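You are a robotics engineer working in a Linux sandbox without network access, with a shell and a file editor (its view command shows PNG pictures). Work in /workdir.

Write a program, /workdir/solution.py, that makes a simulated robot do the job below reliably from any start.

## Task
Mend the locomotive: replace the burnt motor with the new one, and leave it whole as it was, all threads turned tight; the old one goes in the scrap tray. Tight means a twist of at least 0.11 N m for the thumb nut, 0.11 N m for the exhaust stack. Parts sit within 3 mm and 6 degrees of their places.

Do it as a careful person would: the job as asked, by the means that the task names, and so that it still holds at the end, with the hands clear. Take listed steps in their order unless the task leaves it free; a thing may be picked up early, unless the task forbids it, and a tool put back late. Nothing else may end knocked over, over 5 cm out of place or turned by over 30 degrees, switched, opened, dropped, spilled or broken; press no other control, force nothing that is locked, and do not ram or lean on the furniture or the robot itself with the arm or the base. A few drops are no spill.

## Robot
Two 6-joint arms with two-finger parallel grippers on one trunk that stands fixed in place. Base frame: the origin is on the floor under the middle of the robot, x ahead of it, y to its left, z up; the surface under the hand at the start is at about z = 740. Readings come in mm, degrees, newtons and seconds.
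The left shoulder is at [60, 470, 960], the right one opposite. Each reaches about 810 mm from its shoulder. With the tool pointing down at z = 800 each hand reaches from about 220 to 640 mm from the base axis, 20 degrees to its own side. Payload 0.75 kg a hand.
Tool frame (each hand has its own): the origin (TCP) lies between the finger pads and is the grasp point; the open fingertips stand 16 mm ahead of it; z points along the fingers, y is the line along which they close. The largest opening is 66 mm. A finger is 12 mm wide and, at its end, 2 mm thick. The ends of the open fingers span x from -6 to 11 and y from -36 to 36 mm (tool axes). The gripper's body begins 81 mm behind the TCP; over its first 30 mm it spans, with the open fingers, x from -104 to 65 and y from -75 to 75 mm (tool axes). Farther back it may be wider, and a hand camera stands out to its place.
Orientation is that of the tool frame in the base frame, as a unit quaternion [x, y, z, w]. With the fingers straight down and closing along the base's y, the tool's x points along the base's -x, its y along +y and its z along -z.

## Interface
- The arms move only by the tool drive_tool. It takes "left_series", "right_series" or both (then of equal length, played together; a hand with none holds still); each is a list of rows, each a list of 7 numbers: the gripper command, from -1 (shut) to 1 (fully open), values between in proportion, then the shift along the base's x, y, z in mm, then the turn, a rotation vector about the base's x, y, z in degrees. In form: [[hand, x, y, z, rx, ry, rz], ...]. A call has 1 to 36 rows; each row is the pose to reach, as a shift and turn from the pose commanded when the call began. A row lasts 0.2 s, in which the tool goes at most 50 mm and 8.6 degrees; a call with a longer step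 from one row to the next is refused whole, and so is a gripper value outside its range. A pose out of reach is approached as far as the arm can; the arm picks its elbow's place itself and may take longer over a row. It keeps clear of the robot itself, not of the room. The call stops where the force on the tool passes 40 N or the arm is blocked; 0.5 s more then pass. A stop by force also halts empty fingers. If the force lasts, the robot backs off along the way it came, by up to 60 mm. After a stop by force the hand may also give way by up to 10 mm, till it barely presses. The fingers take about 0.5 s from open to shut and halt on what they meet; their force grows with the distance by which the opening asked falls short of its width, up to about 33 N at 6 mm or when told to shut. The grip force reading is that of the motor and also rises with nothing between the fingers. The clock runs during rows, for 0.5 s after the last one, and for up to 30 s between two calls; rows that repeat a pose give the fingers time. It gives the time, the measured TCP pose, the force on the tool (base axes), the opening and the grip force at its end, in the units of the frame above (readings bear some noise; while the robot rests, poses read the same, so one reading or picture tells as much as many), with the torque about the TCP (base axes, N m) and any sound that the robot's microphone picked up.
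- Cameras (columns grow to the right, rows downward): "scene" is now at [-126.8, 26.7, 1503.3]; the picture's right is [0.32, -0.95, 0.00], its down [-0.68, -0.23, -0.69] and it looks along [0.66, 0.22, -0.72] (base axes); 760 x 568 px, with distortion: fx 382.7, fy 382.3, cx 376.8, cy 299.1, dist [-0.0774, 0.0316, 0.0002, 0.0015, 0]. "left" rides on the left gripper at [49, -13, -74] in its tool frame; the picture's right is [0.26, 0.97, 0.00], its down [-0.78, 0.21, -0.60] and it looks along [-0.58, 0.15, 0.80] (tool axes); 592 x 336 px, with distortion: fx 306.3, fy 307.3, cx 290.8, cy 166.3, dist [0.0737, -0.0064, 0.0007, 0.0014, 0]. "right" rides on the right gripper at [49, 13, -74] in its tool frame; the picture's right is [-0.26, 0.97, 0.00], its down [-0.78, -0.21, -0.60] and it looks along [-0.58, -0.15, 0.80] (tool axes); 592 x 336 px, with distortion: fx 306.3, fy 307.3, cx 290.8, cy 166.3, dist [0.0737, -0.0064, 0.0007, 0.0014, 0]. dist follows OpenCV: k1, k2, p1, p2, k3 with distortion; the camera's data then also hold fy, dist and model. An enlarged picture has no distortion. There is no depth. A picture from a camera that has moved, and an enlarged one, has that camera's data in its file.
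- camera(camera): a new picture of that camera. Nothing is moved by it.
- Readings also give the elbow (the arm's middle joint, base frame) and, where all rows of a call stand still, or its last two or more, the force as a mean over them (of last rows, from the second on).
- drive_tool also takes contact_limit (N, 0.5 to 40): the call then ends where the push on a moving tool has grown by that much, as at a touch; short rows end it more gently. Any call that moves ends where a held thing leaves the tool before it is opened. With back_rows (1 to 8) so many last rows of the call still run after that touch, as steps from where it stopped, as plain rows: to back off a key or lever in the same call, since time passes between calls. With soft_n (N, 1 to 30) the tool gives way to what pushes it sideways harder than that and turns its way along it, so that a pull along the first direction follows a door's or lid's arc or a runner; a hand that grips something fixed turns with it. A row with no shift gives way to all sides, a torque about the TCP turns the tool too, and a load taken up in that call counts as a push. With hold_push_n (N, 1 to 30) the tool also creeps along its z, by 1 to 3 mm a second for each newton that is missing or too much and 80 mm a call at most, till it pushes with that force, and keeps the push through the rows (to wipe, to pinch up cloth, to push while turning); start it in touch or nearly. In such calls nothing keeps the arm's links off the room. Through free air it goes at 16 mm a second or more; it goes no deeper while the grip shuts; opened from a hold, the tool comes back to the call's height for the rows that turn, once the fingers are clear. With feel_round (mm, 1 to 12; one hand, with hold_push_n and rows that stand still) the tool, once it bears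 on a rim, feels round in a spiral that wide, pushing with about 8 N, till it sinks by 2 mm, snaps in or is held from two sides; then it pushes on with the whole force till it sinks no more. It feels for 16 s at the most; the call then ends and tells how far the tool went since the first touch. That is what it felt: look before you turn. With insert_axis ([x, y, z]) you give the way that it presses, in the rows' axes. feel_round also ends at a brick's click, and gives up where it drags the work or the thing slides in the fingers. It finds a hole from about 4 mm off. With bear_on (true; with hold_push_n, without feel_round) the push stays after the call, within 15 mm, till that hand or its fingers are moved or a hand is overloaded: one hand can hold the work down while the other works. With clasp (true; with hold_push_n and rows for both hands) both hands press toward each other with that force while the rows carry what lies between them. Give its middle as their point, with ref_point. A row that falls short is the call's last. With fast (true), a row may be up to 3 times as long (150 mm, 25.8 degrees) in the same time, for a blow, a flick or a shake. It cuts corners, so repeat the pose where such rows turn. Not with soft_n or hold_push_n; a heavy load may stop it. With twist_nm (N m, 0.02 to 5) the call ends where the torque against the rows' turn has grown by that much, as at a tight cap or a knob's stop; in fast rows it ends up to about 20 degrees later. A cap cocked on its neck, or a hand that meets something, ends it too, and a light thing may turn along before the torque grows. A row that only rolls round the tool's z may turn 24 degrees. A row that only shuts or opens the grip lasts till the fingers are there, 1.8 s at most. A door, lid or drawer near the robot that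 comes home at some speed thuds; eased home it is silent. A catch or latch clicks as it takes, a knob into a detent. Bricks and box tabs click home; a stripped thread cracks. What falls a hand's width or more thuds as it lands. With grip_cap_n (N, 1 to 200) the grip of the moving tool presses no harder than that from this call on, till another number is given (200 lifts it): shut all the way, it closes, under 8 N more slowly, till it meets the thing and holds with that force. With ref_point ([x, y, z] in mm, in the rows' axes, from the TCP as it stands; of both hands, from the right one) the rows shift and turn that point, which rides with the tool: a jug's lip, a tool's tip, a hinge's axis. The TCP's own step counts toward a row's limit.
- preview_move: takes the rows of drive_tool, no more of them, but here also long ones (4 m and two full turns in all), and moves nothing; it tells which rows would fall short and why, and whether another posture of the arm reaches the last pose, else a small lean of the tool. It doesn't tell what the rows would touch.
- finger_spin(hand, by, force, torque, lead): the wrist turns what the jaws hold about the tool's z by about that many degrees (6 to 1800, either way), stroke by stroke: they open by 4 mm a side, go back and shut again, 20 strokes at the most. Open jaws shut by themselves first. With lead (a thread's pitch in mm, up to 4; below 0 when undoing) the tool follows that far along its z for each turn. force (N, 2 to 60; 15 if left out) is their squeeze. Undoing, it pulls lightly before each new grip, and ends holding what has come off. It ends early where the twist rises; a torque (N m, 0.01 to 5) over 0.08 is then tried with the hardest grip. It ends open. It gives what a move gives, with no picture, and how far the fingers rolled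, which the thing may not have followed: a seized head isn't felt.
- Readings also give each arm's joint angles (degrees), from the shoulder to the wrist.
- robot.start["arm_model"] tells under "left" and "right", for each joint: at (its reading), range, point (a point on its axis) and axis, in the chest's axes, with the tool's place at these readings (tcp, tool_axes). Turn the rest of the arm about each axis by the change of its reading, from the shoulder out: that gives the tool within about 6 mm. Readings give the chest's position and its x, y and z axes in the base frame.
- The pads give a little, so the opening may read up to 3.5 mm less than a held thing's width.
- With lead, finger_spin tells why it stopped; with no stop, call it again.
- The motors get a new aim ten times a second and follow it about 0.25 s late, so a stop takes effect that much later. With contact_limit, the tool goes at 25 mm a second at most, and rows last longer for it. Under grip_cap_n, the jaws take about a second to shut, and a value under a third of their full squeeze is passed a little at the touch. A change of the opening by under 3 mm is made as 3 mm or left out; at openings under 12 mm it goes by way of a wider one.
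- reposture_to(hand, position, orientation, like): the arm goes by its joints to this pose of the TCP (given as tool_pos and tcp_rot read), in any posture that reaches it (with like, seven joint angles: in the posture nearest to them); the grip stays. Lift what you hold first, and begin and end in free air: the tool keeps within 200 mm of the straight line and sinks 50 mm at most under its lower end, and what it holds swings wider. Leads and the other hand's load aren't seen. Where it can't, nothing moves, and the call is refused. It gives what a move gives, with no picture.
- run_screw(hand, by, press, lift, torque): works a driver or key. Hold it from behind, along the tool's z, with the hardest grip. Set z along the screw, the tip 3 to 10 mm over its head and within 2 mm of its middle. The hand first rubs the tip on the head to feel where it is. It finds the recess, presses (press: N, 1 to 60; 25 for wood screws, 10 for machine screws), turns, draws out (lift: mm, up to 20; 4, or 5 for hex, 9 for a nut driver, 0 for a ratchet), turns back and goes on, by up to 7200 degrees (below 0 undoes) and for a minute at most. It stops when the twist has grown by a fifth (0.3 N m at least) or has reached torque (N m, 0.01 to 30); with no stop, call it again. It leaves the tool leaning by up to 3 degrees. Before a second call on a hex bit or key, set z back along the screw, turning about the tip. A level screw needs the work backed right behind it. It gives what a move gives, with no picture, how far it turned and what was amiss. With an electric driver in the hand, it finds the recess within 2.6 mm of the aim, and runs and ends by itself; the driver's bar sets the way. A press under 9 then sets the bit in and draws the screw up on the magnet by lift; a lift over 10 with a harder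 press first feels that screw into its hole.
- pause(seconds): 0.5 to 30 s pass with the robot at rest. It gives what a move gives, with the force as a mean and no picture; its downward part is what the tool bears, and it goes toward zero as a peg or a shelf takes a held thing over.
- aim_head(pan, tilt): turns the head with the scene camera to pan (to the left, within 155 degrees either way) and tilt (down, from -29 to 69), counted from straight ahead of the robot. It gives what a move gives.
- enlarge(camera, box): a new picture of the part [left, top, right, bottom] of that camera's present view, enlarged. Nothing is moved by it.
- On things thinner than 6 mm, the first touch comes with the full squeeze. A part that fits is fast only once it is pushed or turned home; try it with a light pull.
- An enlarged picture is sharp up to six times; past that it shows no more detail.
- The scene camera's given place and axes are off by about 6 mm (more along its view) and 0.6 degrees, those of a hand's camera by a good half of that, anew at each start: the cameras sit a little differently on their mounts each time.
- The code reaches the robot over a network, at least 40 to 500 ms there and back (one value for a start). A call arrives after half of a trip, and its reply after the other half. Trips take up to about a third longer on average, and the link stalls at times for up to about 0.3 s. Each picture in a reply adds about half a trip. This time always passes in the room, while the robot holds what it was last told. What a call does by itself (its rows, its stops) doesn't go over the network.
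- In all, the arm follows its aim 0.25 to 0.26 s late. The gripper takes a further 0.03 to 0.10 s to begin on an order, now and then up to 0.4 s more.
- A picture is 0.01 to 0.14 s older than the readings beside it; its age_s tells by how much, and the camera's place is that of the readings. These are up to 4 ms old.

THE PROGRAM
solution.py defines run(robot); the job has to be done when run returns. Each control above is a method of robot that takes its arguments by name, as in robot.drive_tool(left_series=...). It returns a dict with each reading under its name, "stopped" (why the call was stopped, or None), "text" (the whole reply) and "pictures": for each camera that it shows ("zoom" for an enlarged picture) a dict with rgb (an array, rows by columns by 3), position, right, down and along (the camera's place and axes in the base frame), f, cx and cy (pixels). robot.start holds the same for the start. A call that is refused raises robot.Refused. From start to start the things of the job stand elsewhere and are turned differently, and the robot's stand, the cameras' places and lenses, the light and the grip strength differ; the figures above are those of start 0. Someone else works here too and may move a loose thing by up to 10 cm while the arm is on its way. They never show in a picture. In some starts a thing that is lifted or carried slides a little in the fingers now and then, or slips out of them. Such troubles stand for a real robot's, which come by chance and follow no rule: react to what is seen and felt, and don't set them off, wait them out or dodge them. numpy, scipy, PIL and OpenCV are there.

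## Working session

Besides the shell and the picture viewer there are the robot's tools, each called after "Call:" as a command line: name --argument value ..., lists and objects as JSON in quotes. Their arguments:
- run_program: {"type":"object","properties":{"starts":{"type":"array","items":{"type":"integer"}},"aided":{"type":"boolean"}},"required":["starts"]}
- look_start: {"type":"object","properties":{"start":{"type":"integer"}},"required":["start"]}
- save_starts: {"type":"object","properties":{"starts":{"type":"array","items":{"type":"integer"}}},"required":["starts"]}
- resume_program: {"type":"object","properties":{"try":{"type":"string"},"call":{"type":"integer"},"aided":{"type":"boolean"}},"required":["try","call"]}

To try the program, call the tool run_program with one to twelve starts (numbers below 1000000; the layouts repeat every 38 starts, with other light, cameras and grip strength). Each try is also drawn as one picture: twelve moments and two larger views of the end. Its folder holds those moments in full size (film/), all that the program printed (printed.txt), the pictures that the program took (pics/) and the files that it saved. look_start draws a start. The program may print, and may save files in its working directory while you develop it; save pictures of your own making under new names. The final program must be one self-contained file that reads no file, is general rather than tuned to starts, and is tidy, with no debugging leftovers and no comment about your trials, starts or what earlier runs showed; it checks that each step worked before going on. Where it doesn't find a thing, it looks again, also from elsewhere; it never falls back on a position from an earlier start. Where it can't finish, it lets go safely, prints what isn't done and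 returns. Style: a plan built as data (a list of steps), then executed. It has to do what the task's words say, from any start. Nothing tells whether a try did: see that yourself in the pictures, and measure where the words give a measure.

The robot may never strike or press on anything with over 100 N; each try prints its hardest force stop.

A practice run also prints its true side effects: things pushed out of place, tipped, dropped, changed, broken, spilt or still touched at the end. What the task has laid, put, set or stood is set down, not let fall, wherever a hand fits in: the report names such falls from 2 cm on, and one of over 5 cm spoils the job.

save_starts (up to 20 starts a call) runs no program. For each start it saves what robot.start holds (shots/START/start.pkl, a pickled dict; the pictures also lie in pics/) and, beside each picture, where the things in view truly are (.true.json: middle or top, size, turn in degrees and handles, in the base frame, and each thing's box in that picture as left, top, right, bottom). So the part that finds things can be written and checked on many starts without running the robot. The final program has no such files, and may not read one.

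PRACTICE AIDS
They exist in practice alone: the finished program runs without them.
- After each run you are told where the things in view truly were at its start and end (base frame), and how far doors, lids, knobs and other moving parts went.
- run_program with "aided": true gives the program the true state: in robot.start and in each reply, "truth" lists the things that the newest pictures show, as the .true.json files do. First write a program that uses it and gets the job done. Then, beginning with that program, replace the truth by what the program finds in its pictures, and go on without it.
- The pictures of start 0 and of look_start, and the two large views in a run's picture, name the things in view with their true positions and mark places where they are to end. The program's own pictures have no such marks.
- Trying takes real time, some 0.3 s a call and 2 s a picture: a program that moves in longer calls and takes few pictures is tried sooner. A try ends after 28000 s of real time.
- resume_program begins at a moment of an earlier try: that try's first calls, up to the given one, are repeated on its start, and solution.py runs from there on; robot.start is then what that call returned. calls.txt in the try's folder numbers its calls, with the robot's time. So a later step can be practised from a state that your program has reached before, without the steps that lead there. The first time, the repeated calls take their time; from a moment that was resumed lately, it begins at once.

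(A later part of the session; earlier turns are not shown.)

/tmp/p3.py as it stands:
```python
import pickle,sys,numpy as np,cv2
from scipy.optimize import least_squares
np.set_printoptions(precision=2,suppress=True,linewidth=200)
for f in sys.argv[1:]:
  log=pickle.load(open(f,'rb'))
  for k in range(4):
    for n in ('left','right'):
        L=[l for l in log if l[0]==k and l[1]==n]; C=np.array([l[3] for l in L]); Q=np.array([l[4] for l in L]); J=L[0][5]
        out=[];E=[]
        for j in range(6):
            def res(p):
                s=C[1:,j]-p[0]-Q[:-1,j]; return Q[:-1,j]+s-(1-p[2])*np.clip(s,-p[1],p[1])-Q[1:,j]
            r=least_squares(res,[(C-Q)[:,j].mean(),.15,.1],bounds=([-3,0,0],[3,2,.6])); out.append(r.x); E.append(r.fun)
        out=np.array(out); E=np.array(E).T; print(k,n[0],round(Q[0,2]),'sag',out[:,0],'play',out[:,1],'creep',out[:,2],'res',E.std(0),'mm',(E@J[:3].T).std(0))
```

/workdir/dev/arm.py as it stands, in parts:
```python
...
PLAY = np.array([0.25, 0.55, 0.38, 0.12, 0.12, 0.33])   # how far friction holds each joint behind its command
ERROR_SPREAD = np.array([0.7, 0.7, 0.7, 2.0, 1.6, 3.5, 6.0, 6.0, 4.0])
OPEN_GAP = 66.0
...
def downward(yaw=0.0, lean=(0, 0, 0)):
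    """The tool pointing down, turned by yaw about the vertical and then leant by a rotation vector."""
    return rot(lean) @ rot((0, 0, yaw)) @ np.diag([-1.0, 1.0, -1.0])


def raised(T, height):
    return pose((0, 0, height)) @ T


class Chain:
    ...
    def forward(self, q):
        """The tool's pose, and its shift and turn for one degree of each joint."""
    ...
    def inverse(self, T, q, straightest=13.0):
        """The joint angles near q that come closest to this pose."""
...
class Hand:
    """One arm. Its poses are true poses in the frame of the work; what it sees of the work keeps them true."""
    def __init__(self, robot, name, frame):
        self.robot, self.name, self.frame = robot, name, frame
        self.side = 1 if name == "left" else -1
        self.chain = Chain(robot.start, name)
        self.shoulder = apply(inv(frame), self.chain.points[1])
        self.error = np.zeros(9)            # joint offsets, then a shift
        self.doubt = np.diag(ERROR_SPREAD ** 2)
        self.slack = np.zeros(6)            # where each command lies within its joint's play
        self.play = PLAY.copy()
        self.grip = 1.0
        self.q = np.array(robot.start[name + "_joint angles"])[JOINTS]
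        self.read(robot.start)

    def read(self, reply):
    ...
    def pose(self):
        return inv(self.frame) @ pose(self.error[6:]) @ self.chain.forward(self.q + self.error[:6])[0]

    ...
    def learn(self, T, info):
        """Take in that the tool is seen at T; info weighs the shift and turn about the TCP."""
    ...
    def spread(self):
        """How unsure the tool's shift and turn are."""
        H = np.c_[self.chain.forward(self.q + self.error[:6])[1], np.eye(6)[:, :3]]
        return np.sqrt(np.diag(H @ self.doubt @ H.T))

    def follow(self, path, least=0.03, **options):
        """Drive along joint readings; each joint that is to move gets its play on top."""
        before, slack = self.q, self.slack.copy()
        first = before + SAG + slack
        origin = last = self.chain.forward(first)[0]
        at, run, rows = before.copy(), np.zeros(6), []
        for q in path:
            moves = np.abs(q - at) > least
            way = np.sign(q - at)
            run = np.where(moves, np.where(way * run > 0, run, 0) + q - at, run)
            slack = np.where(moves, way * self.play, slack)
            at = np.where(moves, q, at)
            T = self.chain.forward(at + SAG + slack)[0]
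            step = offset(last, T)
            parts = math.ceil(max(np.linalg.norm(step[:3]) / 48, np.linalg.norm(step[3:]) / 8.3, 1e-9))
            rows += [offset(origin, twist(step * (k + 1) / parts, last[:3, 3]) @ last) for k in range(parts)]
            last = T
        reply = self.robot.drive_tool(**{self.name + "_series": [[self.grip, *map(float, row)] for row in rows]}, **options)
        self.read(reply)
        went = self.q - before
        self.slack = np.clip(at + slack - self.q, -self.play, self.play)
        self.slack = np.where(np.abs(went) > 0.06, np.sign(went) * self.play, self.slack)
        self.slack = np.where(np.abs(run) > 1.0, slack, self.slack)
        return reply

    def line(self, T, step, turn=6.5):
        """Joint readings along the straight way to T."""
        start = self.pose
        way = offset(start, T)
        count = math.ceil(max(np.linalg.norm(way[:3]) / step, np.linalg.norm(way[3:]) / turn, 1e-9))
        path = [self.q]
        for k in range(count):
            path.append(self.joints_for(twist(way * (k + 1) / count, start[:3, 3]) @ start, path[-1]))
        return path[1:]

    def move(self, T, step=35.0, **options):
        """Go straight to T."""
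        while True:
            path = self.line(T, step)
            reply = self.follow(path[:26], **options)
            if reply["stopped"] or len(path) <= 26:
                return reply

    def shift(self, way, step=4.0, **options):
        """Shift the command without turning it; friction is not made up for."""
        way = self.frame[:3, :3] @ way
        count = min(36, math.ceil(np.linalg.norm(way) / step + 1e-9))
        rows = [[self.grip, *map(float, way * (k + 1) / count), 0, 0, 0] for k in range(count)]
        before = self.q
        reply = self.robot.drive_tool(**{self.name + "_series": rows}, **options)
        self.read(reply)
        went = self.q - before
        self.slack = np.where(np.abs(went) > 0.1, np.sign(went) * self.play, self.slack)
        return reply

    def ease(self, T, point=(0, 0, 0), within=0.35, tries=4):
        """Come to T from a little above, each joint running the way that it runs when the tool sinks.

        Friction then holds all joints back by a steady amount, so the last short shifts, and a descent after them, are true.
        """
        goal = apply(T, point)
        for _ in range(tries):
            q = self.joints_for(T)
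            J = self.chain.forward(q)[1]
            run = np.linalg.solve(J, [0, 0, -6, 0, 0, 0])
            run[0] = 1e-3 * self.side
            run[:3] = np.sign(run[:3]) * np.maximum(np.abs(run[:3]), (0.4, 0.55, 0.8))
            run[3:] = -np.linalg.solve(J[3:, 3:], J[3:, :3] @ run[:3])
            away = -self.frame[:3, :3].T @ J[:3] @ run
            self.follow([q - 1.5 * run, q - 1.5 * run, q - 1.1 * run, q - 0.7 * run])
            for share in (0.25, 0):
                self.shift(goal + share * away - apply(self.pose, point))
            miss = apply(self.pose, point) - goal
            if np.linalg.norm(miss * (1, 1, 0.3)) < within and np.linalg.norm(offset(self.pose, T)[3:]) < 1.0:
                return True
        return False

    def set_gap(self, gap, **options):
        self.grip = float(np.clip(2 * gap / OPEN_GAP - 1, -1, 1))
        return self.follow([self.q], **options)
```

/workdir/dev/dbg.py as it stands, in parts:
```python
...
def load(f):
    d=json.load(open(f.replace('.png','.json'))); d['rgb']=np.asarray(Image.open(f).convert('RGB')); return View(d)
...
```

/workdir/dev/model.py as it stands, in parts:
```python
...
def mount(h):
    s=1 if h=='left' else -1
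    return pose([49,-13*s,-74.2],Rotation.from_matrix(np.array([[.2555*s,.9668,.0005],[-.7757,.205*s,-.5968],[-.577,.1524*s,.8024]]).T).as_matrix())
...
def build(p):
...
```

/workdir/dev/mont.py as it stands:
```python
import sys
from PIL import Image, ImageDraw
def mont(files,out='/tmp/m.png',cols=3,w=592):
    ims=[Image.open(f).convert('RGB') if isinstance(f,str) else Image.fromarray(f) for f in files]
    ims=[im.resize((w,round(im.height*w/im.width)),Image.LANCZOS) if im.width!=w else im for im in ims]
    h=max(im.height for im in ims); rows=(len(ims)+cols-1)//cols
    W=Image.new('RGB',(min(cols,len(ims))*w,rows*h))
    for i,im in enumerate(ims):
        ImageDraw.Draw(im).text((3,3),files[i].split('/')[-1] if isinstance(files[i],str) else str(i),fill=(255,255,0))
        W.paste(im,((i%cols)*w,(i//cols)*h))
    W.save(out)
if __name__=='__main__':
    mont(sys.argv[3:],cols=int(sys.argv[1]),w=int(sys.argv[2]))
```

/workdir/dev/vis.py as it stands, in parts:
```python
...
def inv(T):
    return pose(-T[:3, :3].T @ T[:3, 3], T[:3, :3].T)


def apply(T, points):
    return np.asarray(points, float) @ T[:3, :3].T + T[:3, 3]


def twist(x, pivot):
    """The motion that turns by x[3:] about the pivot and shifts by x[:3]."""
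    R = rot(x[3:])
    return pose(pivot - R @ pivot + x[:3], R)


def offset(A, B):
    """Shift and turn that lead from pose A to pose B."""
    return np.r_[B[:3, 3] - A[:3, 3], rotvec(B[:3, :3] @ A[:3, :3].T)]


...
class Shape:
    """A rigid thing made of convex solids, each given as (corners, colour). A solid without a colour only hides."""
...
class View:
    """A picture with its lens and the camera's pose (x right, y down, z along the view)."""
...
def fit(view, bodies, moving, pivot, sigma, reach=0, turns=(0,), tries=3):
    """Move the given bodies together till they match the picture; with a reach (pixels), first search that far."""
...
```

Call:
run_program --starts '[11,5]' --aided true

```text
start 11: the program ran to its end; ended at 329 s after 218 calls; force stops 0; side effects: none; picture: runs/013_start11/film.png
truly, at the start (base frame, mm): new motor middle [407.0, 303.0, 774.0], turned -78.0 degrees; engine bonnet middle [385.0, 27.0, 825.0], turned -90.0 degrees; locomotive cab middle [385.0, 123.0, 846.0], turned -90.0 degrees; exhaust stack middle [385.0, -31.0, 872.0], turned -90.0 degrees; scrap tray top [435.0, -235.0, 756.0], turned 90.0 degrees; locomotive chassis middle [385.0, 55.0, 814.0], turned -90.0 degrees; locomotive project board middle [350.0, 55.0, 760.0], turned -90.0 degrees; scrap tray middle [435.0, -235.0, 763.0], turned -90.0 degrees; locomotive leaflet middle [644.0, 68.0, 873.0], turned -96.0 degrees
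truly, at the end (base frame, mm): new motor middle [407.0, 303.0, 774.0], turned -78.0 degrees; engine bonnet middle [385.0, 27.0, 825.0], turned -90.0 degrees; locomotive cab middle [235.0, 111.0, 791.0], turned -93.0 degrees; exhaust stack middle [385.0, -31.0, 872.0], turned -90.0 degrees; scrap tray top [435.0, -235.0, 756.0], turned 90.0 degrees; scrap tray middle [435.0, -235.0, 763.0], turned -90.0 degrees; locomotive chassis middle [385.0, 55.0, 814.0], turned -90.0 degrees; locomotive project board middle [350.0, 55.0, 760.0], turned -90.0 degrees; locomotive leaflet middle [644.0, 68.0, 873.0], turned -96.0 degrees; green t-shirt middle [551.0, -547.0, 776.0], its own corners (two of the hem, then the upper outer ends) [[631.0, -550.0, 743.0], [556.0, -569.0, 741.0], [533.0, -447.0, 741.0], [611.0, -618.0, 743.0]], the middle of its top edge [458.0, -493.0, 742.0], 17% lying open; duster middle [480.0, 613.0, 757.0], its own corners [[500.0, 625.0, 741.0], [548.0, 683.0, 741.0], [475.0, 665.0, 743.0], [454.0, 510.0, 742.0]], 33% lying open

start 5: the program ran to its end; ended at 284 s after 218 calls; force stops 1, the hardest at 40 N; side effects: none; picture: runs/013_start5/film.png
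truly, at the start (base frame, mm): new motor middle [355.0, 214.0, 774.0], turned -90.0 degrees; engine bonnet middle [385.0, -73.0, 825.0], turned -90.0 degrees; locomotive cab middle [385.0, 23.0, 846.0], turned -90.0 degrees; exhaust stack middle [385.0, -131.0, 872.0], turned -90.0 degrees; scrap tray top [435.0, -335.0, 756.0], turned 90.0 degrees; locomotive chassis middle [385.0, -45.0, 814.0], turned -90.0 degrees; locomotive project board middle [350.0, -45.0, 760.0], turned -90.0 degrees; scrap tray middle [435.0, -335.0, 763.0], turned -90.0 degrees; locomotive leaflet middle [662.0, -25.0, 873.0], turned -91.0 degrees
truly, at the end (base frame, mm): new motor middle [347.0, 202.0, 774.0], turned -93.0 degrees; engine bonnet middle [357.0, -87.0, 827.0], turned -93.0 degrees; locomotive cab middle [358.0, 9.0, 848.0], turned -92.0 degrees; exhaust stack middle [349.0, -145.0, 874.0], turned -93.0 degrees; scrap tray top [406.0, -350.0, 756.0], turned 88.0 degrees; scrap tray middle [406.0, -350.0, 763.0], turned -92.0 degrees; locomotive chassis middle [360.0, -59.0, 816.0], turned -92.0 degrees; locomotive project board middle [330.0, -57.0, 760.0], turned -92.0 degrees; locomotive leaflet middle [662.0, -25.0, 873.0], turned -91.0 degrees; duster middle [480.0, 513.0, 757.0], its own corners [[500.0, 525.0, 741.0], [548.0, 583.0, 741.0], [475.0, 565.0, 743.0], [454.0, 410.0, 742.0]], 33% lying open
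```

```bash
cd /workdir; python3 /tmp/p3.py runs/013_start*/hy.pkl
```

```text
0 l 61 sag [-0.03 -1.43 -0.4   0.02 -0.13 -0.09] play [0.34 0.86 0.7  1.49 0.12 0.33] creep [0.03 0.05 0.22 0.6  0.05 0.09] res [0.02 0.04 0.12 0.02 0.08 0.03] mm [0.3  0.26 0.44]
0 r 61 sag [-0.01 -1.34 -0.53  0.02  0.01 -0.13] play [0.4  0.88 0.52 0.67 0.29 0.3 ] creep [0.04 0.06 0.11 0.6  0.6  0.02] res [0.03 0.06 0.12 0.02 0.08 0.04] mm [0.3  0.34 0.37]
1 l 47 sag [-0.02 -1.16 -1.08  0.    0.29  0.05] play [0.33 0.92 0.54 1.45 0.15 0.32] creep [0.03 0.03 0.   0.6  0.25 0.03] res [0.03 0.06 0.18 0.03 0.12 0.03] mm [0.43 0.38 0.84]
1 r 45 sag [-0.02 -1.25 -0.74 -0.01  0.11  0.02] play [0.37 0.95 0.55 0.15 0.29 0.33] creep [0.02 0.02 0.08 0.18 0.57 0.08] res [0.03 0.07 0.21 0.03 0.17 0.06] mm [0.35 0.28 0.87]
2 l 111 sag [-0.04 -0.95 -0.45  0.09 -0.02 -0.2 ] play [0.35 0.62 0.57 1.22 0.12 0.6 ] creep [0.09 0.03 0.12 0.06 0.   0.34] res [0.05 0.04 0.05 0.02 0.09 0.1 ] mm [0.29 0.37 0.3 ]
2 r 112 sag [ 0.06 -0.95 -0.41 -0.07  0.   -0.11] play [0.41 0.69 0.49 0.24 0.23 0.29] creep [0.06 0.09 0.11 0.6  0.55 0.  ] res [0.03 0.05 0.06 0.02 0.06 0.03] mm [0.31 0.31 0.31]
3 l 80 sag [ 0.02 -1.09 -0.7  -0.17  0.15  0.28] play [0.3  0.77 0.62 0.44 0.33 0.3 ] creep [0.   0.02 0.11 0.6  0.6  0.02] res [0.03 0.03 0.08 0.02 0.07 0.04] mm [0.36 0.29 0.35]
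3 r 80 sag [ 0.04 -1.24 -0.46 -0.06 -0.11  0.08] play [0.39 0.81 0.57 0.97 0.2  0.29] creep [0.02 0.   0.19 0.6  0.6  0.06] res [0.02 0.03 0.07 0.02 0.06 0.03] mm [0.28 0.26 0.26]
0 l 61 sag [ 0.02 -1.29 -0.6  -0.05  0.11 -0.06] play [0.32 0.83 0.57 0.15 0.28 0.37] creep [0.05 0.03 0.13 0.58 0.55 0.02] res [0.03 0.04 0.11 0.03 0.1  0.03] mm [0.33 0.28 0.52]
0 r 62 sag [ 0.02 -1.25 -0.71  0.01  0.2  -0.07] play [0.25 0.93 0.69 0.36 0.3  0.26] creep [0.   0.05 0.29 0.52 0.6  0.  ] res [0.03 0.06 0.16 0.03 0.09 0.03] mm [0.37 0.42 0.61]
1 l 47 sag [-0.03 -1.34 -0.72  0.18  0.06  0.2 ] play [0.3  0.88 0.6  0.14 0.21 0.35] creep [0.04 0.03 0.09 0.16 0.51 0.02] res [0.03 0.07 0.19 0.02 0.11 0.03] mm [0.37 0.35 0.83]
1 r 45 sag [-0.01 -1.32 -0.68  0.01  0.07  0.13] play [0.26 0.9  1.04 0.67 0.33 0.28] creep [0.03 0.01 0.53 0.55 0.58 0.  ] res [0.03 0.09 0.2  0.02 0.13 0.04] mm [0.32 0.33 0.83]
2 l 111 sag [ 0.18 -1.66 -0.09 -0.1  -0.05  0.03] play [0.32 0.61 0.54 0.16 0.17 0.35] creep [0.06 0.02 0.14 0.28 0.44 0.03] res [0.04 0.03 0.06 0.02 0.06 0.03] mm [0.26 0.33 0.28]Traceback (most recent call last):
  File "/tmp/p3.py", line 13, in <module>
    r=least_squares(res,[(C-Q)[:,j].mean(),.15,.1],bounds=([-3,0,0],[3,2,.6])); out.append(r.x); E.append(r.fun)
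    return func(*args, **kwargs)
    raise ValueError("Initial guess is outside of provided bounds")
ValueError: Initial guess is outside of provided bounds
```

```bash
cd /workdir
python3 - <<'EOF'
s=open('/workdir/dev/arm.py').read()
a=s.index('SAG = '); b=s.index('ERROR_SPREAD')
s=s[:a]+'''CREEP = np.array([0.04, 0.04, 0.12, 0.4, 0.45, 0.04])      # share of its play that a joint makes up in one call
'''+s[b:]
s=s.replace("        self.play = PLAY.copy()\n","")
a=s.index('    def follow('); b=s.index('    def line(')
s=s[:a]+'''    def friction(self, q):
        """For each joint: its command less its reading without friction, and how far friction holds it back (degrees)."""
        reach = 0.306 * math.sin(math.radians(q[1] + 11.2)) + 0.3 * math.sin(math.radians(q[1] + q[2]))
        return np.array([0, -0.15 - 2.05 * reach, -0.55, 0, 0, 0]), np.array([0.33, 0.2 + 1.2 * reach, 0.55, 0.2, 0.24, 0.32])

    def drive(self, rows, slack, **options):
        """Run the rows, and note where the commands now lie in their play; slack is where they would if no joint had moved."""
        before = self.q
        reply = self.robot.drive_tool(**{self.name + "_series": [[self.grip, *map(float, row)] for row in rows]}, **options)
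        self.read(reply)
        went = self.q - before
        play = self.friction(self.q)[1]
        edge = play * (1 - CREEP)
        sliding = (np.abs(went) > CREEP * play + 0.1) & (went * (slack - went) > -0.1 * np.abs(went))
        self.slack = np.where(sliding, np.sign(went) * edge, np.clip(slack - went, -edge, edge))
        return reply

    def follow(self, path, **options):
        """Drive along joint readings; each joint that is to move gets its play on top."""
        at, slack, rows = self.q, self.slack, []
        origin = last = self.chain.forward(at + self.friction(at)[0] + slack)[0]
        for q in path:
            sag, play = self.friction(q)
            slack = np.where(np.abs(q - at) > 0.1, np.sign(q - at) * play * (1 - CREEP), np.clip(slack + q - at, -play, play))
            at = q
            T = self.chain.forward(at + sag + slack)[0]
            step = offset(last, T)
            parts = math.ceil(max(np.linalg.norm(step[:3]) / 48, np.linalg.norm(step[3:]) / 8.3, 1e-9))
            rows += [offset(origin, twist(step * (k + 1) / parts, last[:3, 3]) @ last) for k in range(parts)]
            last = T
        reply = self.drive(rows, at - self.q + slack, **options)
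        self.slack = np.where(np.abs(at - self.q) < 1.5, 0.5 * (slack + np.clip(slack + at - self.q, -play, play)), self.slack)
        return reply

'''+s[b:]
a=s.index('    def shift('); b=s.index('    def set_gap')
s=s[:a]+'''    def shift(self, way, step=4.0, **options):
        """Shift the command without turning it; friction is not made up for."""
        way = np.r_[self.frame[:3, :3] @ way, 0, 0, 0]
        count = min(36, math.ceil(np.linalg.norm(way) / step + 1e-9))
        change = np.linalg.solve(self.chain.forward(self.q)[1], way)
        return self.drive([way * (k + 1) / count for k in range(count)], self.slack + change, **options)

    def steer(self, goal, point=(0, 0, 0), depth=0.3, **options):
        """One short shift that takes a point of the tool to the goal in spite of friction; depth weighs a miss in height.

        The arm takes turns only in coarse steps, so fine work is done with shifts alone.
        """
        T, J = self.chain.forward(self.q)
        lever = J[:3] + np.radians(np.cross(J[3:].T, T[:3, :3] @ point)).T
        changes = np.linalg.inv(J)[:, :3]
        way = self.frame[:3, :3] @ (goal - apply(self.pose, point))
        play = self.friction(self.q)[1]
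        grid = np.stack(np.meshgrid(*[np.linspace(-1, 1, 11)] * 3), -1).reshape(-1, 3)
        best = way
        for span in (1.8, 0.5, 0.12, 0.03):
            tried = best + grid * span * (0.5, 1, 1) @ np.linalg.inv(changes[:3]).T
            slack = self.slack + tried @ changes.T
            went = slack - (1 - CREEP) * np.clip(slack, -play, play)
            miss = (went @ lever.T - way) * (1, 1, depth)
            taken_up = slack - went - self.slack
            best = tried[np.argmin((miss ** 2).sum(1) + (taken_up[:, :3] ** 2) @ (0.15, 0.15, 0.3))]
        return self.shift(self.frame[:3, :3].T @ best, **options)

    def ease(self, goal, point=(0, 0, 0), within=0.35, depth=0.25, tries=7):
        """Steer till a point of the tool is that near the goal."""
        for _ in range(tries):
            if np.linalg.norm((apply(self.pose, point) - goal) * (1, 1, depth)) < within:
                return True
            self.steer(goal, point, depth)
        return False

'''+s[b:]
open('/workdir/dev/arm.py','w').write(s)
EOF
cat > solution.py <<'EOF'
import sys,os; sys.path.insert(0,'/workdir/dev')
from arm import *
np.set_printoptions(precision=1,suppress=True,linewidth=200)
def run(robot):
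    f=open('out.txt','w'); rng=np.random.default_rng(0)
    H={n:Hand(robot,n,np.eye(4)) for n in ('left','right')}
    for n,h in H.items(): h.move(pose((300,300*h.side,1020),downward()))
    for n,h in H.items():
        for P in ([400,40*h.side,935],[250,190*h.side,850],[435,35*h.side,935]):
            h.move(pose((*P[:2],945),downward()))
            T=pose(P,downward())
            for k in range(3):
                T=twist(np.r_[rng.normal(size=3)*[2,2,1],rng.normal(size=3)*.3],T[:3,3])@T
                h.move(raised(T,12)); h.move(raised(T,5))
                E=[offset(raised(T,5),h.pose)]; rd=h.read
                h.read=lambda r:(rd(r),E.append(offset(T,h.pose)))
                h.ease(T[:3,3]); h.read=rd
                print(n[0],round(h.q[2]),*[e[:3] for e in E],E[-1][3:],end=' | ',file=f)
                for d in (4,8):
                    h.steer(raised(T,-d)[:3,3]); print(offset(raised(T,-d),h.pose)[:3],end=' ',file=f)
                print(file=f)
            h.move(pose((*P[:2],945),downward()))
        h.move(pose((300,300*h.side,1020),downward()))
EOF
```

```text
(no output)
```

Call:
run_program --starts '[11]' --aided true

```text
start 11: the program ran to its end; ended at 237 s after 184 calls; force stops 0; side effects: none; picture: runs/014_start11/film.png
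truly, at the start (base frame, mm): new motor middle [407.0, 303.0, 774.0], turned -78.0 degrees; engine bonnet middle [385.0, 27.0, 825.0], turned -90.0 degrees; locomotive cab middle [385.0, 123.0, 846.0], turned -90.0 degrees; exhaust stack middle [385.0, -31.0, 872.0], turned -90.0 degrees; scrap tray top [435.0, -235.0, 756.0], turned 90.0 degrees; locomotive chassis middle [385.0, 55.0, 814.0], turned -90.0 degrees; locomotive project board middle [350.0, 55.0, 760.0], turned -90.0 degrees; scrap tray middle [435.0, -235.0, 763.0], turned -90.0 degrees; locomotive leaflet middle [644.0, 68.0, 873.0], turned -96.0 degrees
truly, at the end (base frame, mm): new motor middle [407.0, 303.0, 774.0], turned -78.0 degrees; engine bonnet middle [385.0, 27.0, 825.0], turned -90.0 degrees; locomotive cab middle [385.0, 123.0, 846.0], turned -90.0 degrees; exhaust stack middle [385.0, -31.0, 872.0], turned -90.0 degrees; scrap tray top [435.0, -235.0, 756.0], turned 90.0 degrees; scrap tray middle [435.0, -235.0, 763.0], turned -90.0 degrees; locomotive chassis middle [385.0, 55.0, 814.0], turned -90.0 degrees; locomotive project board middle [350.0, 55.0, 760.0], turned -90.0 degrees; green t-shirt middle [551.0, -547.0, 776.0], its own corners (two of the hem, then the upper outer ends) [[631.0, -550.0, 743.0], [556.0, -569.0, 741.0], [533.0, -447.0, 741.0], [611.0, -618.0, 743.0]], the middle of its top edge [458.0, -493.0, 742.0], 17% lying open; duster middle [480.0, 613.0, 757.0], its own corners [[500.0, 625.0, 741.0], [548.0, 683.0, 741.0], [475.0, 665.0, 743.0], [454.0, 510.0, 742.0]], 33% lying open
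```

```bash
cd /workdir; cat runs/014_start11/out.txt
```

```text
l 49 [ 1.2 -0.   1. ] [-0.1 -0.7  1.5] [ 0.  -0.4  0.4] [-0.4  0.5 -0.2] [-0.2  0.5 -0.1] [ 0.2 -0.  -0.4] [-0.5 -0.5  0.1] | [-0.3  0.5 -2.4] [ 0.8 -0.7  1.4] 
l 45 [-0.8  1.2 -1.9] [ 0.6  0.8 -0.9] [-2.  -1.5 -1.8] [ 0.6 -0.1 -2.3] [ 0.4  0.2 -2.3] [ 1.5 -1.8  3. ] [ 1.7 -2.   3.3] [ 0.4 -0.7  1. ] [ 1.   0.9 -0. ] | [-1.   0.4  1.9] [-0.1 -0.1 -0.5] 
l 51 [-0.7  0.3  0.4] [0.2 0.7 0.3] [ 0.1  0.1 -1.1] [-0.3  0.1  0.4] | [-0.6 -0.3  0.3] [-0.4  0.  -0.5] 
l 120 [ 0.3  1.  -1.4] [ 0.3  0.7 -0.9] [-0.1 -0.4 -0.4] [-0.1 -1.   0.6] [-0.1 -0.4  0.9] [-0.4  0.2  1.1] [-0.3  0.1  1.3] [-0.1 -0.1  1.4] [1.3 0.6 0.6] | [ 0.7 -0.5  0.5] [-0.1  0.7 -0.3] 
l 121 [ 0.2 -0.2  0.8] [ 0.6 -0.9  0.2] [ 0.3 -0.4 -0. ] [-0.3  0.4  0.1] [-0.1  0.  -0. ] [-0.  -0.1  0.1] | [-0.7  0.9 -0.8] [-0.4  0.1 -0. ] 
l 121 [ 0.1 -1.1  1.2] [-0.1 -1.  -0.1] [ 0.6  0.6 -0.6] [-0.2 -0.2 -0.9] [-0.3  0.   0.5] | [-0.3  0.1 -0.9] [ 0.2 -0.3  0.5] 
l 25 [  0.5  -0.9 -12.3] [-0.5  0.9 -2.6] [0.1 0.1 1.9] [0.2 0.1 2. ] [0.2 0.1 2.2] [ 0.8 -0.5 -0.9] [-0.3  1.  -0.7] [ 0.6 -0.3 -0.5] [0.3 0.1 0.7] | [ 0.7 -0.5  3.5] [-0.6  0.5 -3. ] 
l 24 [ 0.6 -0.1 -0. ] [ 0.  -0.2 -0.7] [-0.1  0.3 -0. ] | [-0.6 -0.2  0.1] [ 0.2 -0.7  3.4] 
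l 25 [ 0.3 -0.2 -1.6] [-0.3  0.1  1.9] [ 0.2 -0.6 -0.2] [-0.3  0.1 -0. ] [ 0.3 -0.1 -0.5] | [ 0.3 -0.4 -0.6] [ 0.4 -0.3 -1.8] 
r 50 [-0.6  1.   2.2] [-1.   0.5  0.2] [-1.   0.3 -1.5] [ 0.3  0.7 -1.3] [ 0.7  0.4 -1.5] [-0.  -0.4 -1.6] [ 1.   0.6 -1.5] [ 0.1 -0.1 -0.2] [ 0.3 -0.4 -0. ] | [0.7 0.7 1.8] [-0.1  0.   0.8] 
r 50 [-0.7 -0.4 -0.7] [0.1 0.3 0.9] [0.4 0.1 0.9] [-0.1 -0.8 -1.6] [ 0.1 -0.5 -1.5] [ 0.6  0.1 -1.4] [ 0.3 -0.2 -1.9] [-0.2 -0.1  0.6] [ 0.2 -0.2 -0.5] | [1.1 1.8 4.9] [-0.3 -0.4 -1.3] 
r 44 [1.3 0.  0.4] [ 0.5 -0.3  1.6] [-0.  -0.5 -2.3] [0.5 0.9 0.4] [-0.1  0.4  1.8] [-0.3  0.   1.9] [-0.1  0.   2. ] [0.2 0.3 2.1] [-0.6  0.4  0.4] | [ 0.1 -0.1 -0.1] [-0.5 -0.3 -2.3] 
r 120 [-0.  -0.5 -0.8] [ 0.5  0.7 -0.6] [ 0.1  0.  -0.7] [-0.2  0.2 -0.2] | [-0.1 -0.1  0.2] [-0.6 -0.3  0.4] 
r 118 [-0.5  0.6  0.8] [-1.3 -0.4 -0.8] [1.  0.4 0.5] [0.8 0.  0.9] [-0.  -0.3  1.2] [-0.3  0.1  1.4] [-0.3  0.1  1.5] [-0.2  0.2  1.6] [-1.   0.5  0.4] | [-0.4  0.1 -0.1] [-0.7 -0.3 -0.2] 
r 119 [-0.2 -0.4  0.2] [-0.9  0.5 -0.5] [-0.9  0.1 -1. ] [0.8 0.3 0.3] [0.8 0.4 0.4] [ 0.2 -0.2  0.7] [-0.6  0.3  0.8] [-0.6  0.5  1. ] [-1.   0.5  0.4] | [-0.2 -0.8  0.2] [0.2 0.1 0. ] 
r 23 [-0.7 -0.1  1.5] [-0.1  1.  -1.7] [-1.  -0.3 -0.7] [ 1.   0.2 -1.1] [ 0.7 -0.2  0.1] [-0.  -1.3 -0.5] [ 0.5  0.2 -6.6] [-0.4 -0.   3.5] [ 0.2 -0.2  0.3] | [-0.2  0.7  7.6] [-0.9 -0.3 -2.5] 
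r 23 [ 0.1 -0.2  1.8] [ 0.1 -0.4 -0.2] [ 0.1 -0.4 -1.6] [-0.1 -0.5 -1.3] [-0.  -0.2  2.6] [-0.1 -0.2  2.9] [-0.3 -0.3 -0.2] [-0.   0.2 -0.2] [ 0.1 -0.1 -0.4] | [-0.5 -0.3 -3.3] [-0.6 -0.8 -0.2] 
r 25 [ 1.  -0.7 -0.8] [-0.5 -0.2  0.6] [-0.5  0.1 -1.1] [ 0.3  1.1 -0.6] [-0.7 -0.4 -3.6] [1.  1.2 2. ] [0.2 0.1 0.1] [-0.1 -0.3  0.1] | [-0.  -0.1  0.3] [-0.2 -0.3 -0.2] 
```

```bash
cd /workdir; cat > dev/ex.py <<'EOF'
"""exploration helpers"""
import pickle, sys
from arm import *
from model import build, mount as nominal_mount, finger
np.set_printoptions(precision=2,suppress=True,linewidth=200)
PAR=pickle.load(open('/workdir/dev/par.pkl','rb')); SH={k:Shape(v) for k,v in build(PAR).items()}
OUT=open('out.txt','w')
def say(*a): print(*a,file=OUT,flush=True)
class Counter:
    def __init__(s,robot): s.r=robot; s.n=0; s.start=robot.start; s.Refused=robot.Refused; s.last=robot.start; s.pic=0
    def __getattr__(s,name):
        def f(**kw):
            r=getattr(s.r,name)(**kw); s.n+=1
            if 'left_tool_pos' in r: s.last=r
            if r.get('stopped'): say('   STOP',name,r['stopped'])
            return r
        return f
class Ex:
    def __init__(s,robot,state=None):
        s.r=Counter(robot); s.shots=[]
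        if state:
            d=pickle.load(open(state,'rb')); s.H=d['H']; s.parts=d['parts']; s.frame=d['frame']; s.r.n=d['n']; s.held=d['held']
            for h in s.H.values(): h.robot=s.r
            return
        C=[t for t in robot.start['truth'] if t['name']=='locomotive chassis'][0]['centre']
        s.frame=pose((C[0],C[1],0)); s.H={n:Hand(s.r,n,s.frame) for n in ('left','right')}
        s.parts={k:np.eye(4) for k in ('board','chassis','bonnet','cab','stack')}; s.held={}
    def save(s,tag):
        for h in s.H.values(): h.robot=None
        pickle.dump(dict(H=s.H,parts=s.parts,frame=s.frame,n=s.r.n,held=s.held),open(tag+'.pkl','wb')); say('== saved',tag,'call',s.r.n)
        for h in s.H.values(): h.robot=s.r
        pickle.dump(s.shots,open('shots.pkl','wb'))
    def home(s,h):
        T=h.pose; h.move(pose((*T[:2,3],max(T[2,3],940)),T[:3,:3]))
        h.move(inv(s.frame)@pose((290,320*h.side,1010),downward()))
    def fingers(s,h,T):
        return [(SH['fp'],T@pose([0,h.gap/2,0])),(SH['fm'],T@pose([0,-h.gap/2,0]))]
    def calibrate(s,h):
        v=View(s.r.camera(camera=h.name)['pictures'][h.name]); v.pose=nominal_mount(h.name)
        F=fit(v,s.fingers(h,np.eye(4))+[(SH['bg'],pose())],[0,1],(0,0,0),[3,3,3,.3,.3,.3],reach=30)
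        h.mount=inv(F.motion)@nominal_mount(h.name); say('mount',F.x,round(F.score,2))
    def view(s,h,box=None,tag=''):
        p=s.r.enlarge(camera=h.name,box=box)['pictures']['zoom'] if box else s.r.camera(camera=h.name)['pictures'][h.name]
        v=View(p); h.reading(inv(s.frame)@v.pose) if 0 else None
        T=v.pose@inv(nominal_mount(h.name)) if not box else None
        if T is not None: h.q=h.chain.inverse(T,h.q); v.pose=h.pose@h.mount
        else:
            Tr=h.chain.forward(h.q)[0]@nominal_mount(h.name); v.pose=h.pose@h.mount@pose((0,0,0),(inv(Tr)@v.pose)[:3,:3])
        s.shots.append(dict(pic=p,pose=v.pose.copy(),tool=h.pose,gap=h.gap,hand=h.name,tag=tag,parts=dict(s.parts)))
        return v
    def look(s,h,names=('board','chassis','bonnet','cab','stack'),tag=''):
        v=s.view(h,tag=tag); T=h.pose; names=[n for n in names if n in s.parts]
        B=[(SH[n],s.parts[n]) for n in names]+s.fingers(h,T)+[(SH[n],T@G) for hn,(n,G) in s.held.items() if hn==h.name and n in SH]
        sg=np.maximum(h.spread(),[1,1,1,.4,.4,.4]); far=sg[3:].max()>1.2
        F=fit(v,B,list(range(len(names))),T[:3,3],sg*1.5,reach=45 if far else 15,turns=(-6,-4,-2,0,2,4,6) if far else (0,),tries=5 if far else 2)
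        say(h.name,tag,'look',T[:3,3],'sd',h.spread(),'corr',-F.x,round(F.score,2),F.count)
        if F.score>.3: h.learn(inv(F.motion)@T,F.info)
        s.shots[-1].update(pose=h.pose@h.mount,tool=h.pose)
    def sink(s,h,T,step=7):
        z0=h.pose[2,3]; n=max(1,math.ceil((z0-T[2,3])/step))
        for k in range(n): h.steer(raised(T,(z0-T[2,3])*(1-(k+1)/n))[:3,3],depth=.6)
        say(h.name,'sunk',offset(T,h.pose),h.force)
    def show(s,h,r,tag): say(tag,h.pose[:3,3],'gap',h.gap,r[h.name+'_grasp_force'],'F',h.force,r[h.name+'_moment'],'|',' / '.join(l for l in r['text'].split('\n') if not l.startswith(('left_','right_','chest','head','truth','time')))[:400])
EOF
cat > solution.py <<'EOF'
import sys; sys.path.insert(0,'/workdir/dev')
from ex import *
def run(robot):
    e=Ex(robot); L,R=e.H['left'],e.H['right']
    for h in (L,R): e.home(h)
    for h in (L,R):
        h.move(pose((-150,230*h.side,950),downward())); h.move(pose((-150,230*h.side,850),downward())); e.calibrate(h); h.move(pose((-150,230*h.side,950),downward()))
    G=pose((-4,72,886),downward())
    L.move(raised(G,55)); e.look(L); L.move(raised(G,40)); e.look(L)
    L.ease(raised(G,34)[:3,3],within=.7); e.sink(L,G)
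    r=L.set_gap(0); e.show(L,r,'grip cab'); e.held['left']=('cab',inv(L.pose)); del e.parts['cab']; G=L.pose; e.look(L,tag='cab held')
    for d in (6,15,30,50):
        r=L.move(raised(G,d),step=5); e.show(L,r,'lift'); e.look(L,tag='cab up')
    e.save('a')
EOF
```

```text
(no output)
```

Call:
run_program --starts '[11]' --aided true

```text
start 11: the program ran to its end; ended at 50 s after 38 calls; force stops 0; side effects: lo cab is still touched; picture: runs/015_start11/film.png
truly, at the start (base frame, mm): new motor middle [407.0, 303.0, 774.0], turned -78.0 degrees; engine bonnet middle [385.0, 27.0, 825.0], turned -90.0 degrees; locomotive cab middle [385.0, 123.0, 846.0], turned -90.0 degrees; exhaust stack middle [385.0, -31.0, 872.0], turned -90.0 degrees; scrap tray top [435.0, -235.0, 756.0], turned 90.0 degrees; locomotive chassis middle [385.0, 55.0, 814.0], turned -90.0 degrees; locomotive project board middle [350.0, 55.0, 760.0], turned -90.0 degrees; scrap tray middle [435.0, -235.0, 763.0], turned -90.0 degrees; locomotive leaflet middle [644.0, 68.0, 873.0], turned -96.0 degrees
truly, at the end (base frame, mm): new motor middle [407.0, 303.0, 774.0], turned -78.0 degrees; engine bonnet middle [385.0, 27.0, 825.0], turned -90.0 degrees; locomotive cab middle [384.0, 121.0, 897.0], turned -90.0 degrees; exhaust stack middle [385.0, -31.0, 872.0], turned -90.0 degrees; scrap tray top [435.0, -235.0, 756.0], turned 90.0 degrees; locomotive chassis middle [385.0, 55.0, 814.0], turned -90.0 degrees; locomotive project board middle [350.0, 55.0, 760.0], turned -90.0 degrees; locomotive leaflet middle [644.0, 68.0, 873.0], turned -96.0 degrees; scrap tray middle [435.0, -235.0, 763.0], turned -90.0 degrees
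```

```bash
cd /workdir; cat runs/015_start11/out.txt; python3 dev/mont.py 3 592 $(ls runs/015_start11/pics/*.png | grep -v /000_)
```

```text
mount [ 1.56  0.28  1.52 -0.1   0.19  0.35] 0.94
mount [ 2.89 -0.66 -0.04 -0.19  0.07 -0.04] 0.95
left  look [ -4.37  72.4  939.43] sd [10.57 10.43  9.    2.    1.99  3.64] corr [ 1.93 -1.6   0.03  1.5  -2.61 -1.75] 0.58 252
left  look [ -2.29  73.71 925.75] sd [0.85 0.67 0.87 0.15 0.22 0.17] corr [-0.26 -0.15 -0.04 -0.01 -0.05  0.05] 0.57 253
left sunk [ 0.12 -0.71 -0.34 -0.37 -0.04  0.18] [ 2.  -2.6  3. ]
grip cab [ -3.98  71.39 885.36] gap 49.7 32.6 F [ 4.1 -4.4  7. ] [0.04, 0.15, -0.03] | left joints allow a turn about the tool's z of: [220.0, -120.0]
left cab held look [ -3.54  72.34 885.35] sd [1.17 1.13 1.3  0.18 0.21 0.2 ] corr [ 0.14 -0.03  0.05 -0.   -0.02 -0.01] 0.01 45
lift [ -4.36  71.93 889.85] gap 49.7 33.0 F [ 1.   0.4 -6.4] [-0.13, -0.08, -0.01] | left joints allow a turn about the tool's z of: [220.0, -120.0]
left cab up look [ -3.89  72.61 889.55] sd [1.19 1.15 1.33 0.19 0.21 0.2 ] corr [ 0.1  -0.03  0.02 -0.   -0.03 -0.02] 0.02 39
lift [ -3.95  71.22 902.05] gap 49.7 32.6 F [-0.6  1.3 -5.2] [-0.03, -0.02, 0.03] | left joints allow a turn about the tool's z of: [220.0, -120.0]
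left cab up look [ -3.43  71.69 901.93] sd [1.28 1.23 1.46 0.2  0.22 0.21] corr [-0.04 -0.   -0.02 -0.    0.01  0.01] 0.04 32
lift [ -4.79  70.79 914.43] gap 49.7 33.2 F [-0.5  1.1 -4.5] [0.02, -0.09, 0.02] | left joints allow a turn about the tool's z of: [220.0, -120.0]
left cab up look [ -4.15  71.23 914.42] sd [1.34 1.29 1.54 0.21 0.23 0.22] corr [-0.13 -0.01 -0.13  0.    0.02 -0.03] 0.32 44
lift [ -4.71  70.37 935.68] gap 49.7 32.6 F [ 0.1  0.2 -5.4] [-0.06, 0.01, 0.07] | left joints allow a turn about the tool's z of: [220.0, -120.0]
left cab up look [ -4.35  71.02 935.75] sd [1.04 1.19 1.38 0.17 0.22 0.22] corr [ 0.04  0.    0.03 -0.01  0.    0.01] 0.62 44
== saved a call 38
```

View /tmp/m.png

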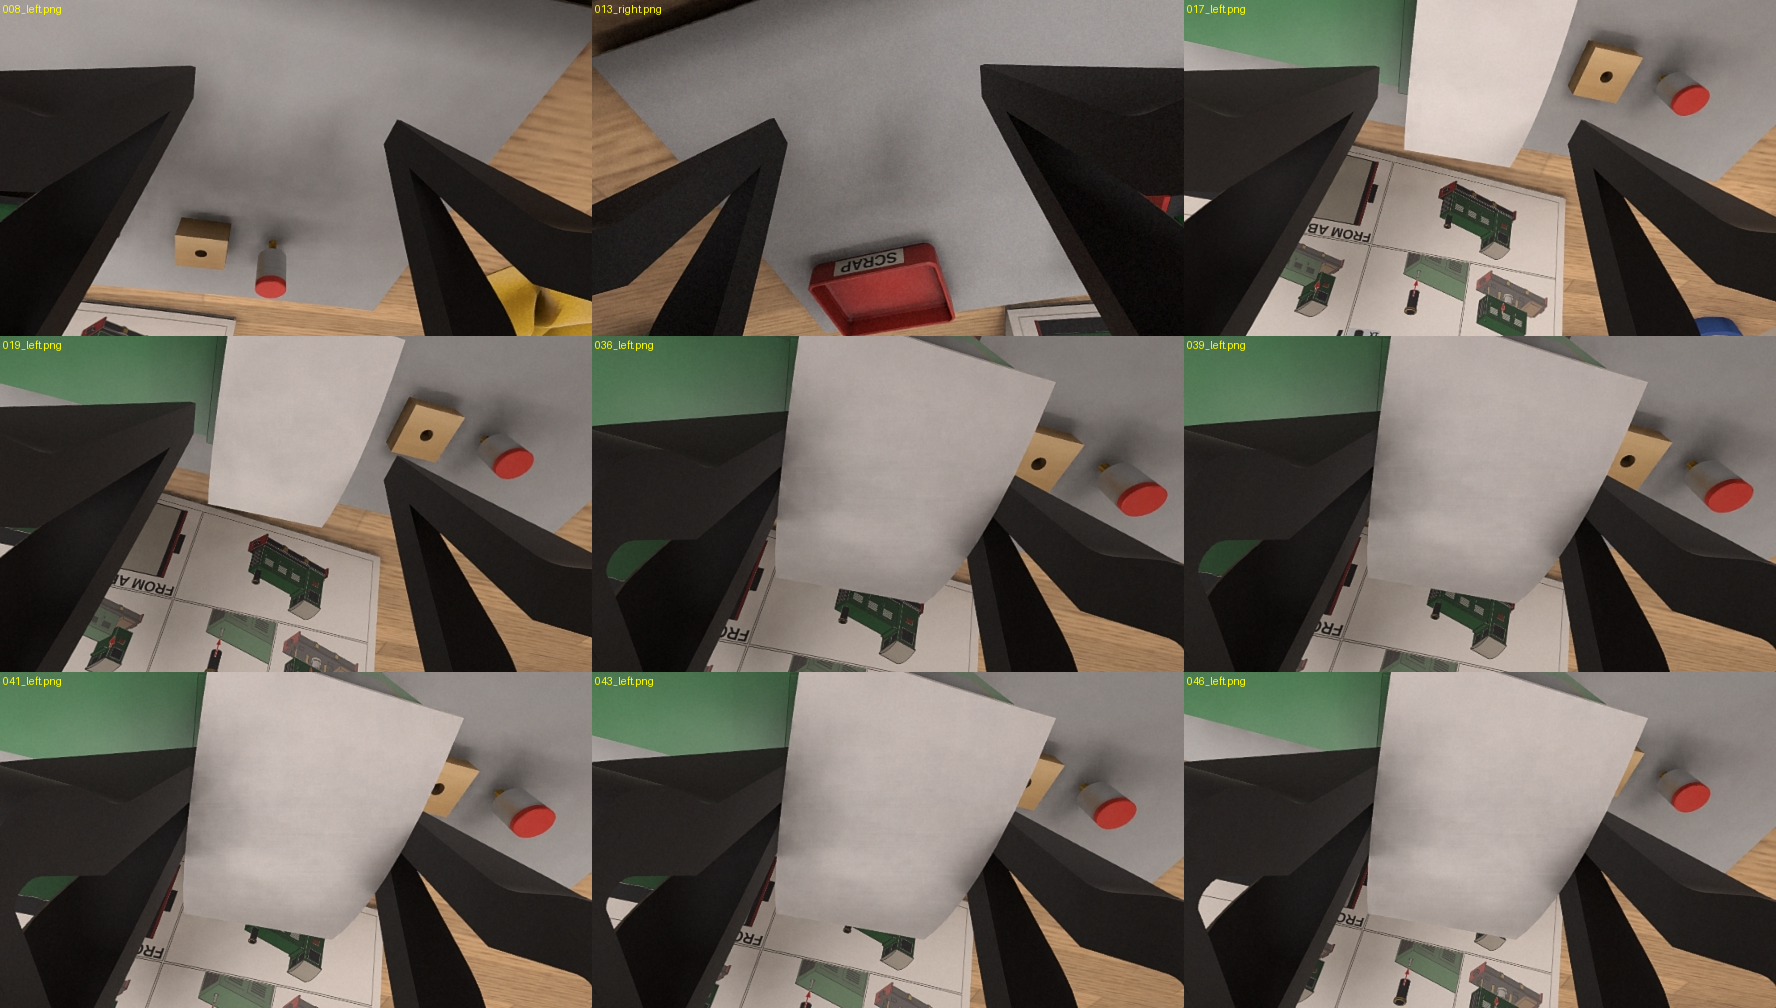

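```bash
cd /workdir; tail -3 runs/015_start11/calls.txt | cut -c1-200; cat > solution.py <<'EOF'
import sys; sys.path.insert(0,'/workdir/dev')
from ex import *
def run(robot):
    e=Ex(robot,'/workdir/runs/015_start11/a.pkl'); L,R=e.H['left'],e.H['right']
    G=inv(e.held['left'][1]); P=pose((-135,110,-42))
    L.move(raised(G,55)); L.move(pose((-135,110,55))@G); L.move(raised(P@G,10)); e.sink(L,raised(P@G,-1.5),4)
    e.parts['cab']=L.pose@e.held.pop('left')[1]; say(e.parts['cab'][:3,3])
    r=L.set_gap(66); e.show(L,r,'open'); L.move(raised(L.pose,50),step=10); e.look(L,('cab',),'parked cab')
    L.move(pose((-60,72,930),downward())); e.look(L,tag='boss'); L.move(pose((0,72,930),downward())); e.look(L,tag='boss'); e.home(L)
    S=pose((-2,-86,877),downward())
    R.move(raised(S,70)); e.look(R); R.set_gap(40); R.move(raised(S,40)); e.look(R); R.ease(raised(S,33)[:3,3],within=.6); e.sink(R,S); e.look(R,tag='round stack')
    r=R.set_gap(0); e.show(R,r,'grip'); e.look(R,tag='grip stack')
    e.save('b')
    r=e.r.finger_spin(hand='right',by=-360,force=30,lead=-1); R.read(r); e.show(R,r,'spin'); say(r['right_joint angles']); e.view(R)
    r=e.r.finger_spin(hand='right',by=-1800,force=30,lead=-1); R.read(r); e.show(R,r,'spin'); say(r['right_joint angles']); e.view(R)
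    e.save('c')
EOF
```

```text
36 47.5 s camera
37 49.7 s drive_tool
38 50.0 s camera
```

Call:
resume_program --try "runs/015_start11" --call 38 --aided true

```text
start 11: the program ran to its end; ended at 144 s after 34 calls; force stops 0; side effects: lo stack is still touched; picture: runs/016_start11/film.png
truly, at the start (base frame, mm): new motor middle [407.0, 303.0, 774.0], turned -78.0 degrees; engine bonnet middle [385.0, 27.0, 825.0], turned -90.0 degrees; locomotive cab middle [385.0, 123.0, 846.0], turned -90.0 degrees; exhaust stack middle [385.0, -31.0, 872.0], turned -90.0 degrees; scrap tray top [435.0, -235.0, 756.0], turned 90.0 degrees; locomotive chassis middle [385.0, 55.0, 814.0], turned -90.0 degrees; locomotive project board middle [350.0, 55.0, 760.0], turned -90.0 degrees; scrap tray middle [435.0, -235.0, 763.0], turned -90.0 degrees; locomotive leaflet middle [644.0, 68.0, 873.0], turned -96.0 degrees
truly, at the end (base frame, mm): new motor middle [407.0, 303.0, 774.0], turned -78.0 degrees; engine bonnet middle [385.0, 26.0, 825.0], turned -90.0 degrees; locomotive cab middle [250.0, 236.0, 804.0], turned -90.0 degrees; exhaust stack middle [385.0, -32.0, 873.0], turned 112.0 degrees; scrap tray top [435.0, -235.0, 756.0], turned 90.0 degrees; locomotive chassis middle [385.0, 54.0, 814.0], turned -90.0 degrees; locomotive project board middle [350.0, 55.0, 760.0], turned -90.0 degrees; scrap tray middle [435.0, -235.0, 763.0], turned -90.0 degrees; locomotive leaflet middle [644.0, 68.0, 873.0], turned -96.0 degrees; duster middle [480.0, 613.0, 757.0], its own corners [[500.0, 625.0, 741.0], [548.0, 683.0, 741.0], [475.0, 665.0, 743.0], [454.0, 510.0, 742.0]], 33% lying open
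```

```bash
cd /workdir; d=$(ls -d runs/016*); cat $d/out.txt; python3 dev/mont.py 3 592 $(ls $d/pics/*.png | grep -v /000_ | tail -9)
```

```text
left sunk [ 0.01 -0.02  1.38 -0.22  0.25  0.51] [1.4 0.7 8. ]
[-138.26  106.62  -41.85]
open [-139.42  180.36  841.07] gap 65.5 0.0 F [ 2.5 -0.4  1.5] [0.02, 0.08, -0.09] | left joints allow a turn about the tool's z of: [220.0, -120.0]
left parked cab look [-139.96  181.11  890.52] sd [2.78 3.08 2.99 0.43 0.4  0.49] corr [ 0.25 -1.92  0.13 -0.04  0.01  0.14] 0.8 25
left boss look [-60.76  73.46 929.37] sd [2.35 2.06 3.51 0.45 0.43 0.5 ] corr [ 0.32  2.11 -1.43  0.24  0.08 -0.  ] 0.59 710
left boss look [  1.68  72.57 930.12] sd [1.3  1.42 1.62 0.22 0.22 0.21] corr [-0.21 -0.84  0.52 -0.11 -0.05  0.01] 0.58 358
right  look [ -1.64 -87.19 944.78] sd [11.24 10.3   9.89  2.02  2.03  3.61] corr [-0.3  -0.6   0.03  0.34  0.74 -1.69] 0.69 311
right  look [ -0.59 -86.89 916.4 ] sd [1.01 0.91 1.22 0.17 0.17 0.19] corr [ 0.02 -0.16 -0.01  0.    0.    0.01] 0.66 287
right sunk [-0.78  0.17 -0.07 -0.3  -0.34  0.56] [0.3 1.3 3.3]
right round stack look [ -2.17 -86.51 875.75] sd [1.01 0.92 1.22 0.17 0.15 0.17] corr [ 0.26  0.03 -0.42 -0.09 -0.03 -0.11] 0.62 387
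grip [ -3.74 -86.12 874.73] gap 13.7 32.4 F [-4.9 -4.5  1.6] [0.07, -0.16, -0.05] | right joints allow a turn about the tool's z of: [120.0, -220.0]
right grip stack look [ -2.88 -86.41 874.71] sd [0.29 0.24 0.37 0.1  0.09 0.14] corr [-1.15  0.2  -0.26 -0.01 -0.15 -0.22] 0.61 279
== saved b call 68
   STOP finger_spin the arm has no room for the strokes
spin [  2.68 -82.77 876.12] gap 13.7 33.0 F [-0.1 -1.7 -0.2] [0.07, 0.18, -0.12] | fingers rolled: -203.0 / strokes: 5 / stopped: the arm has no room for the strokes
[53.9, 46.9, 0.0, 51.6, -1.4, 82.9, -175.1]
   STOP finger_spin the arm has no room for the strokes
spin [  2.38 -82.18 878.1 ] gap 14.0 33.0 F [2.3 2.  1.6] [0.15, 0.25, -0.01] | fingers rolled: -3.0 / strokes: 3 / stopped: the arm has no room for the strokes
[54.1, 47.0, 0.0, 51.1, -1.8, 83.4, -175.2]
== saved c call 72
```

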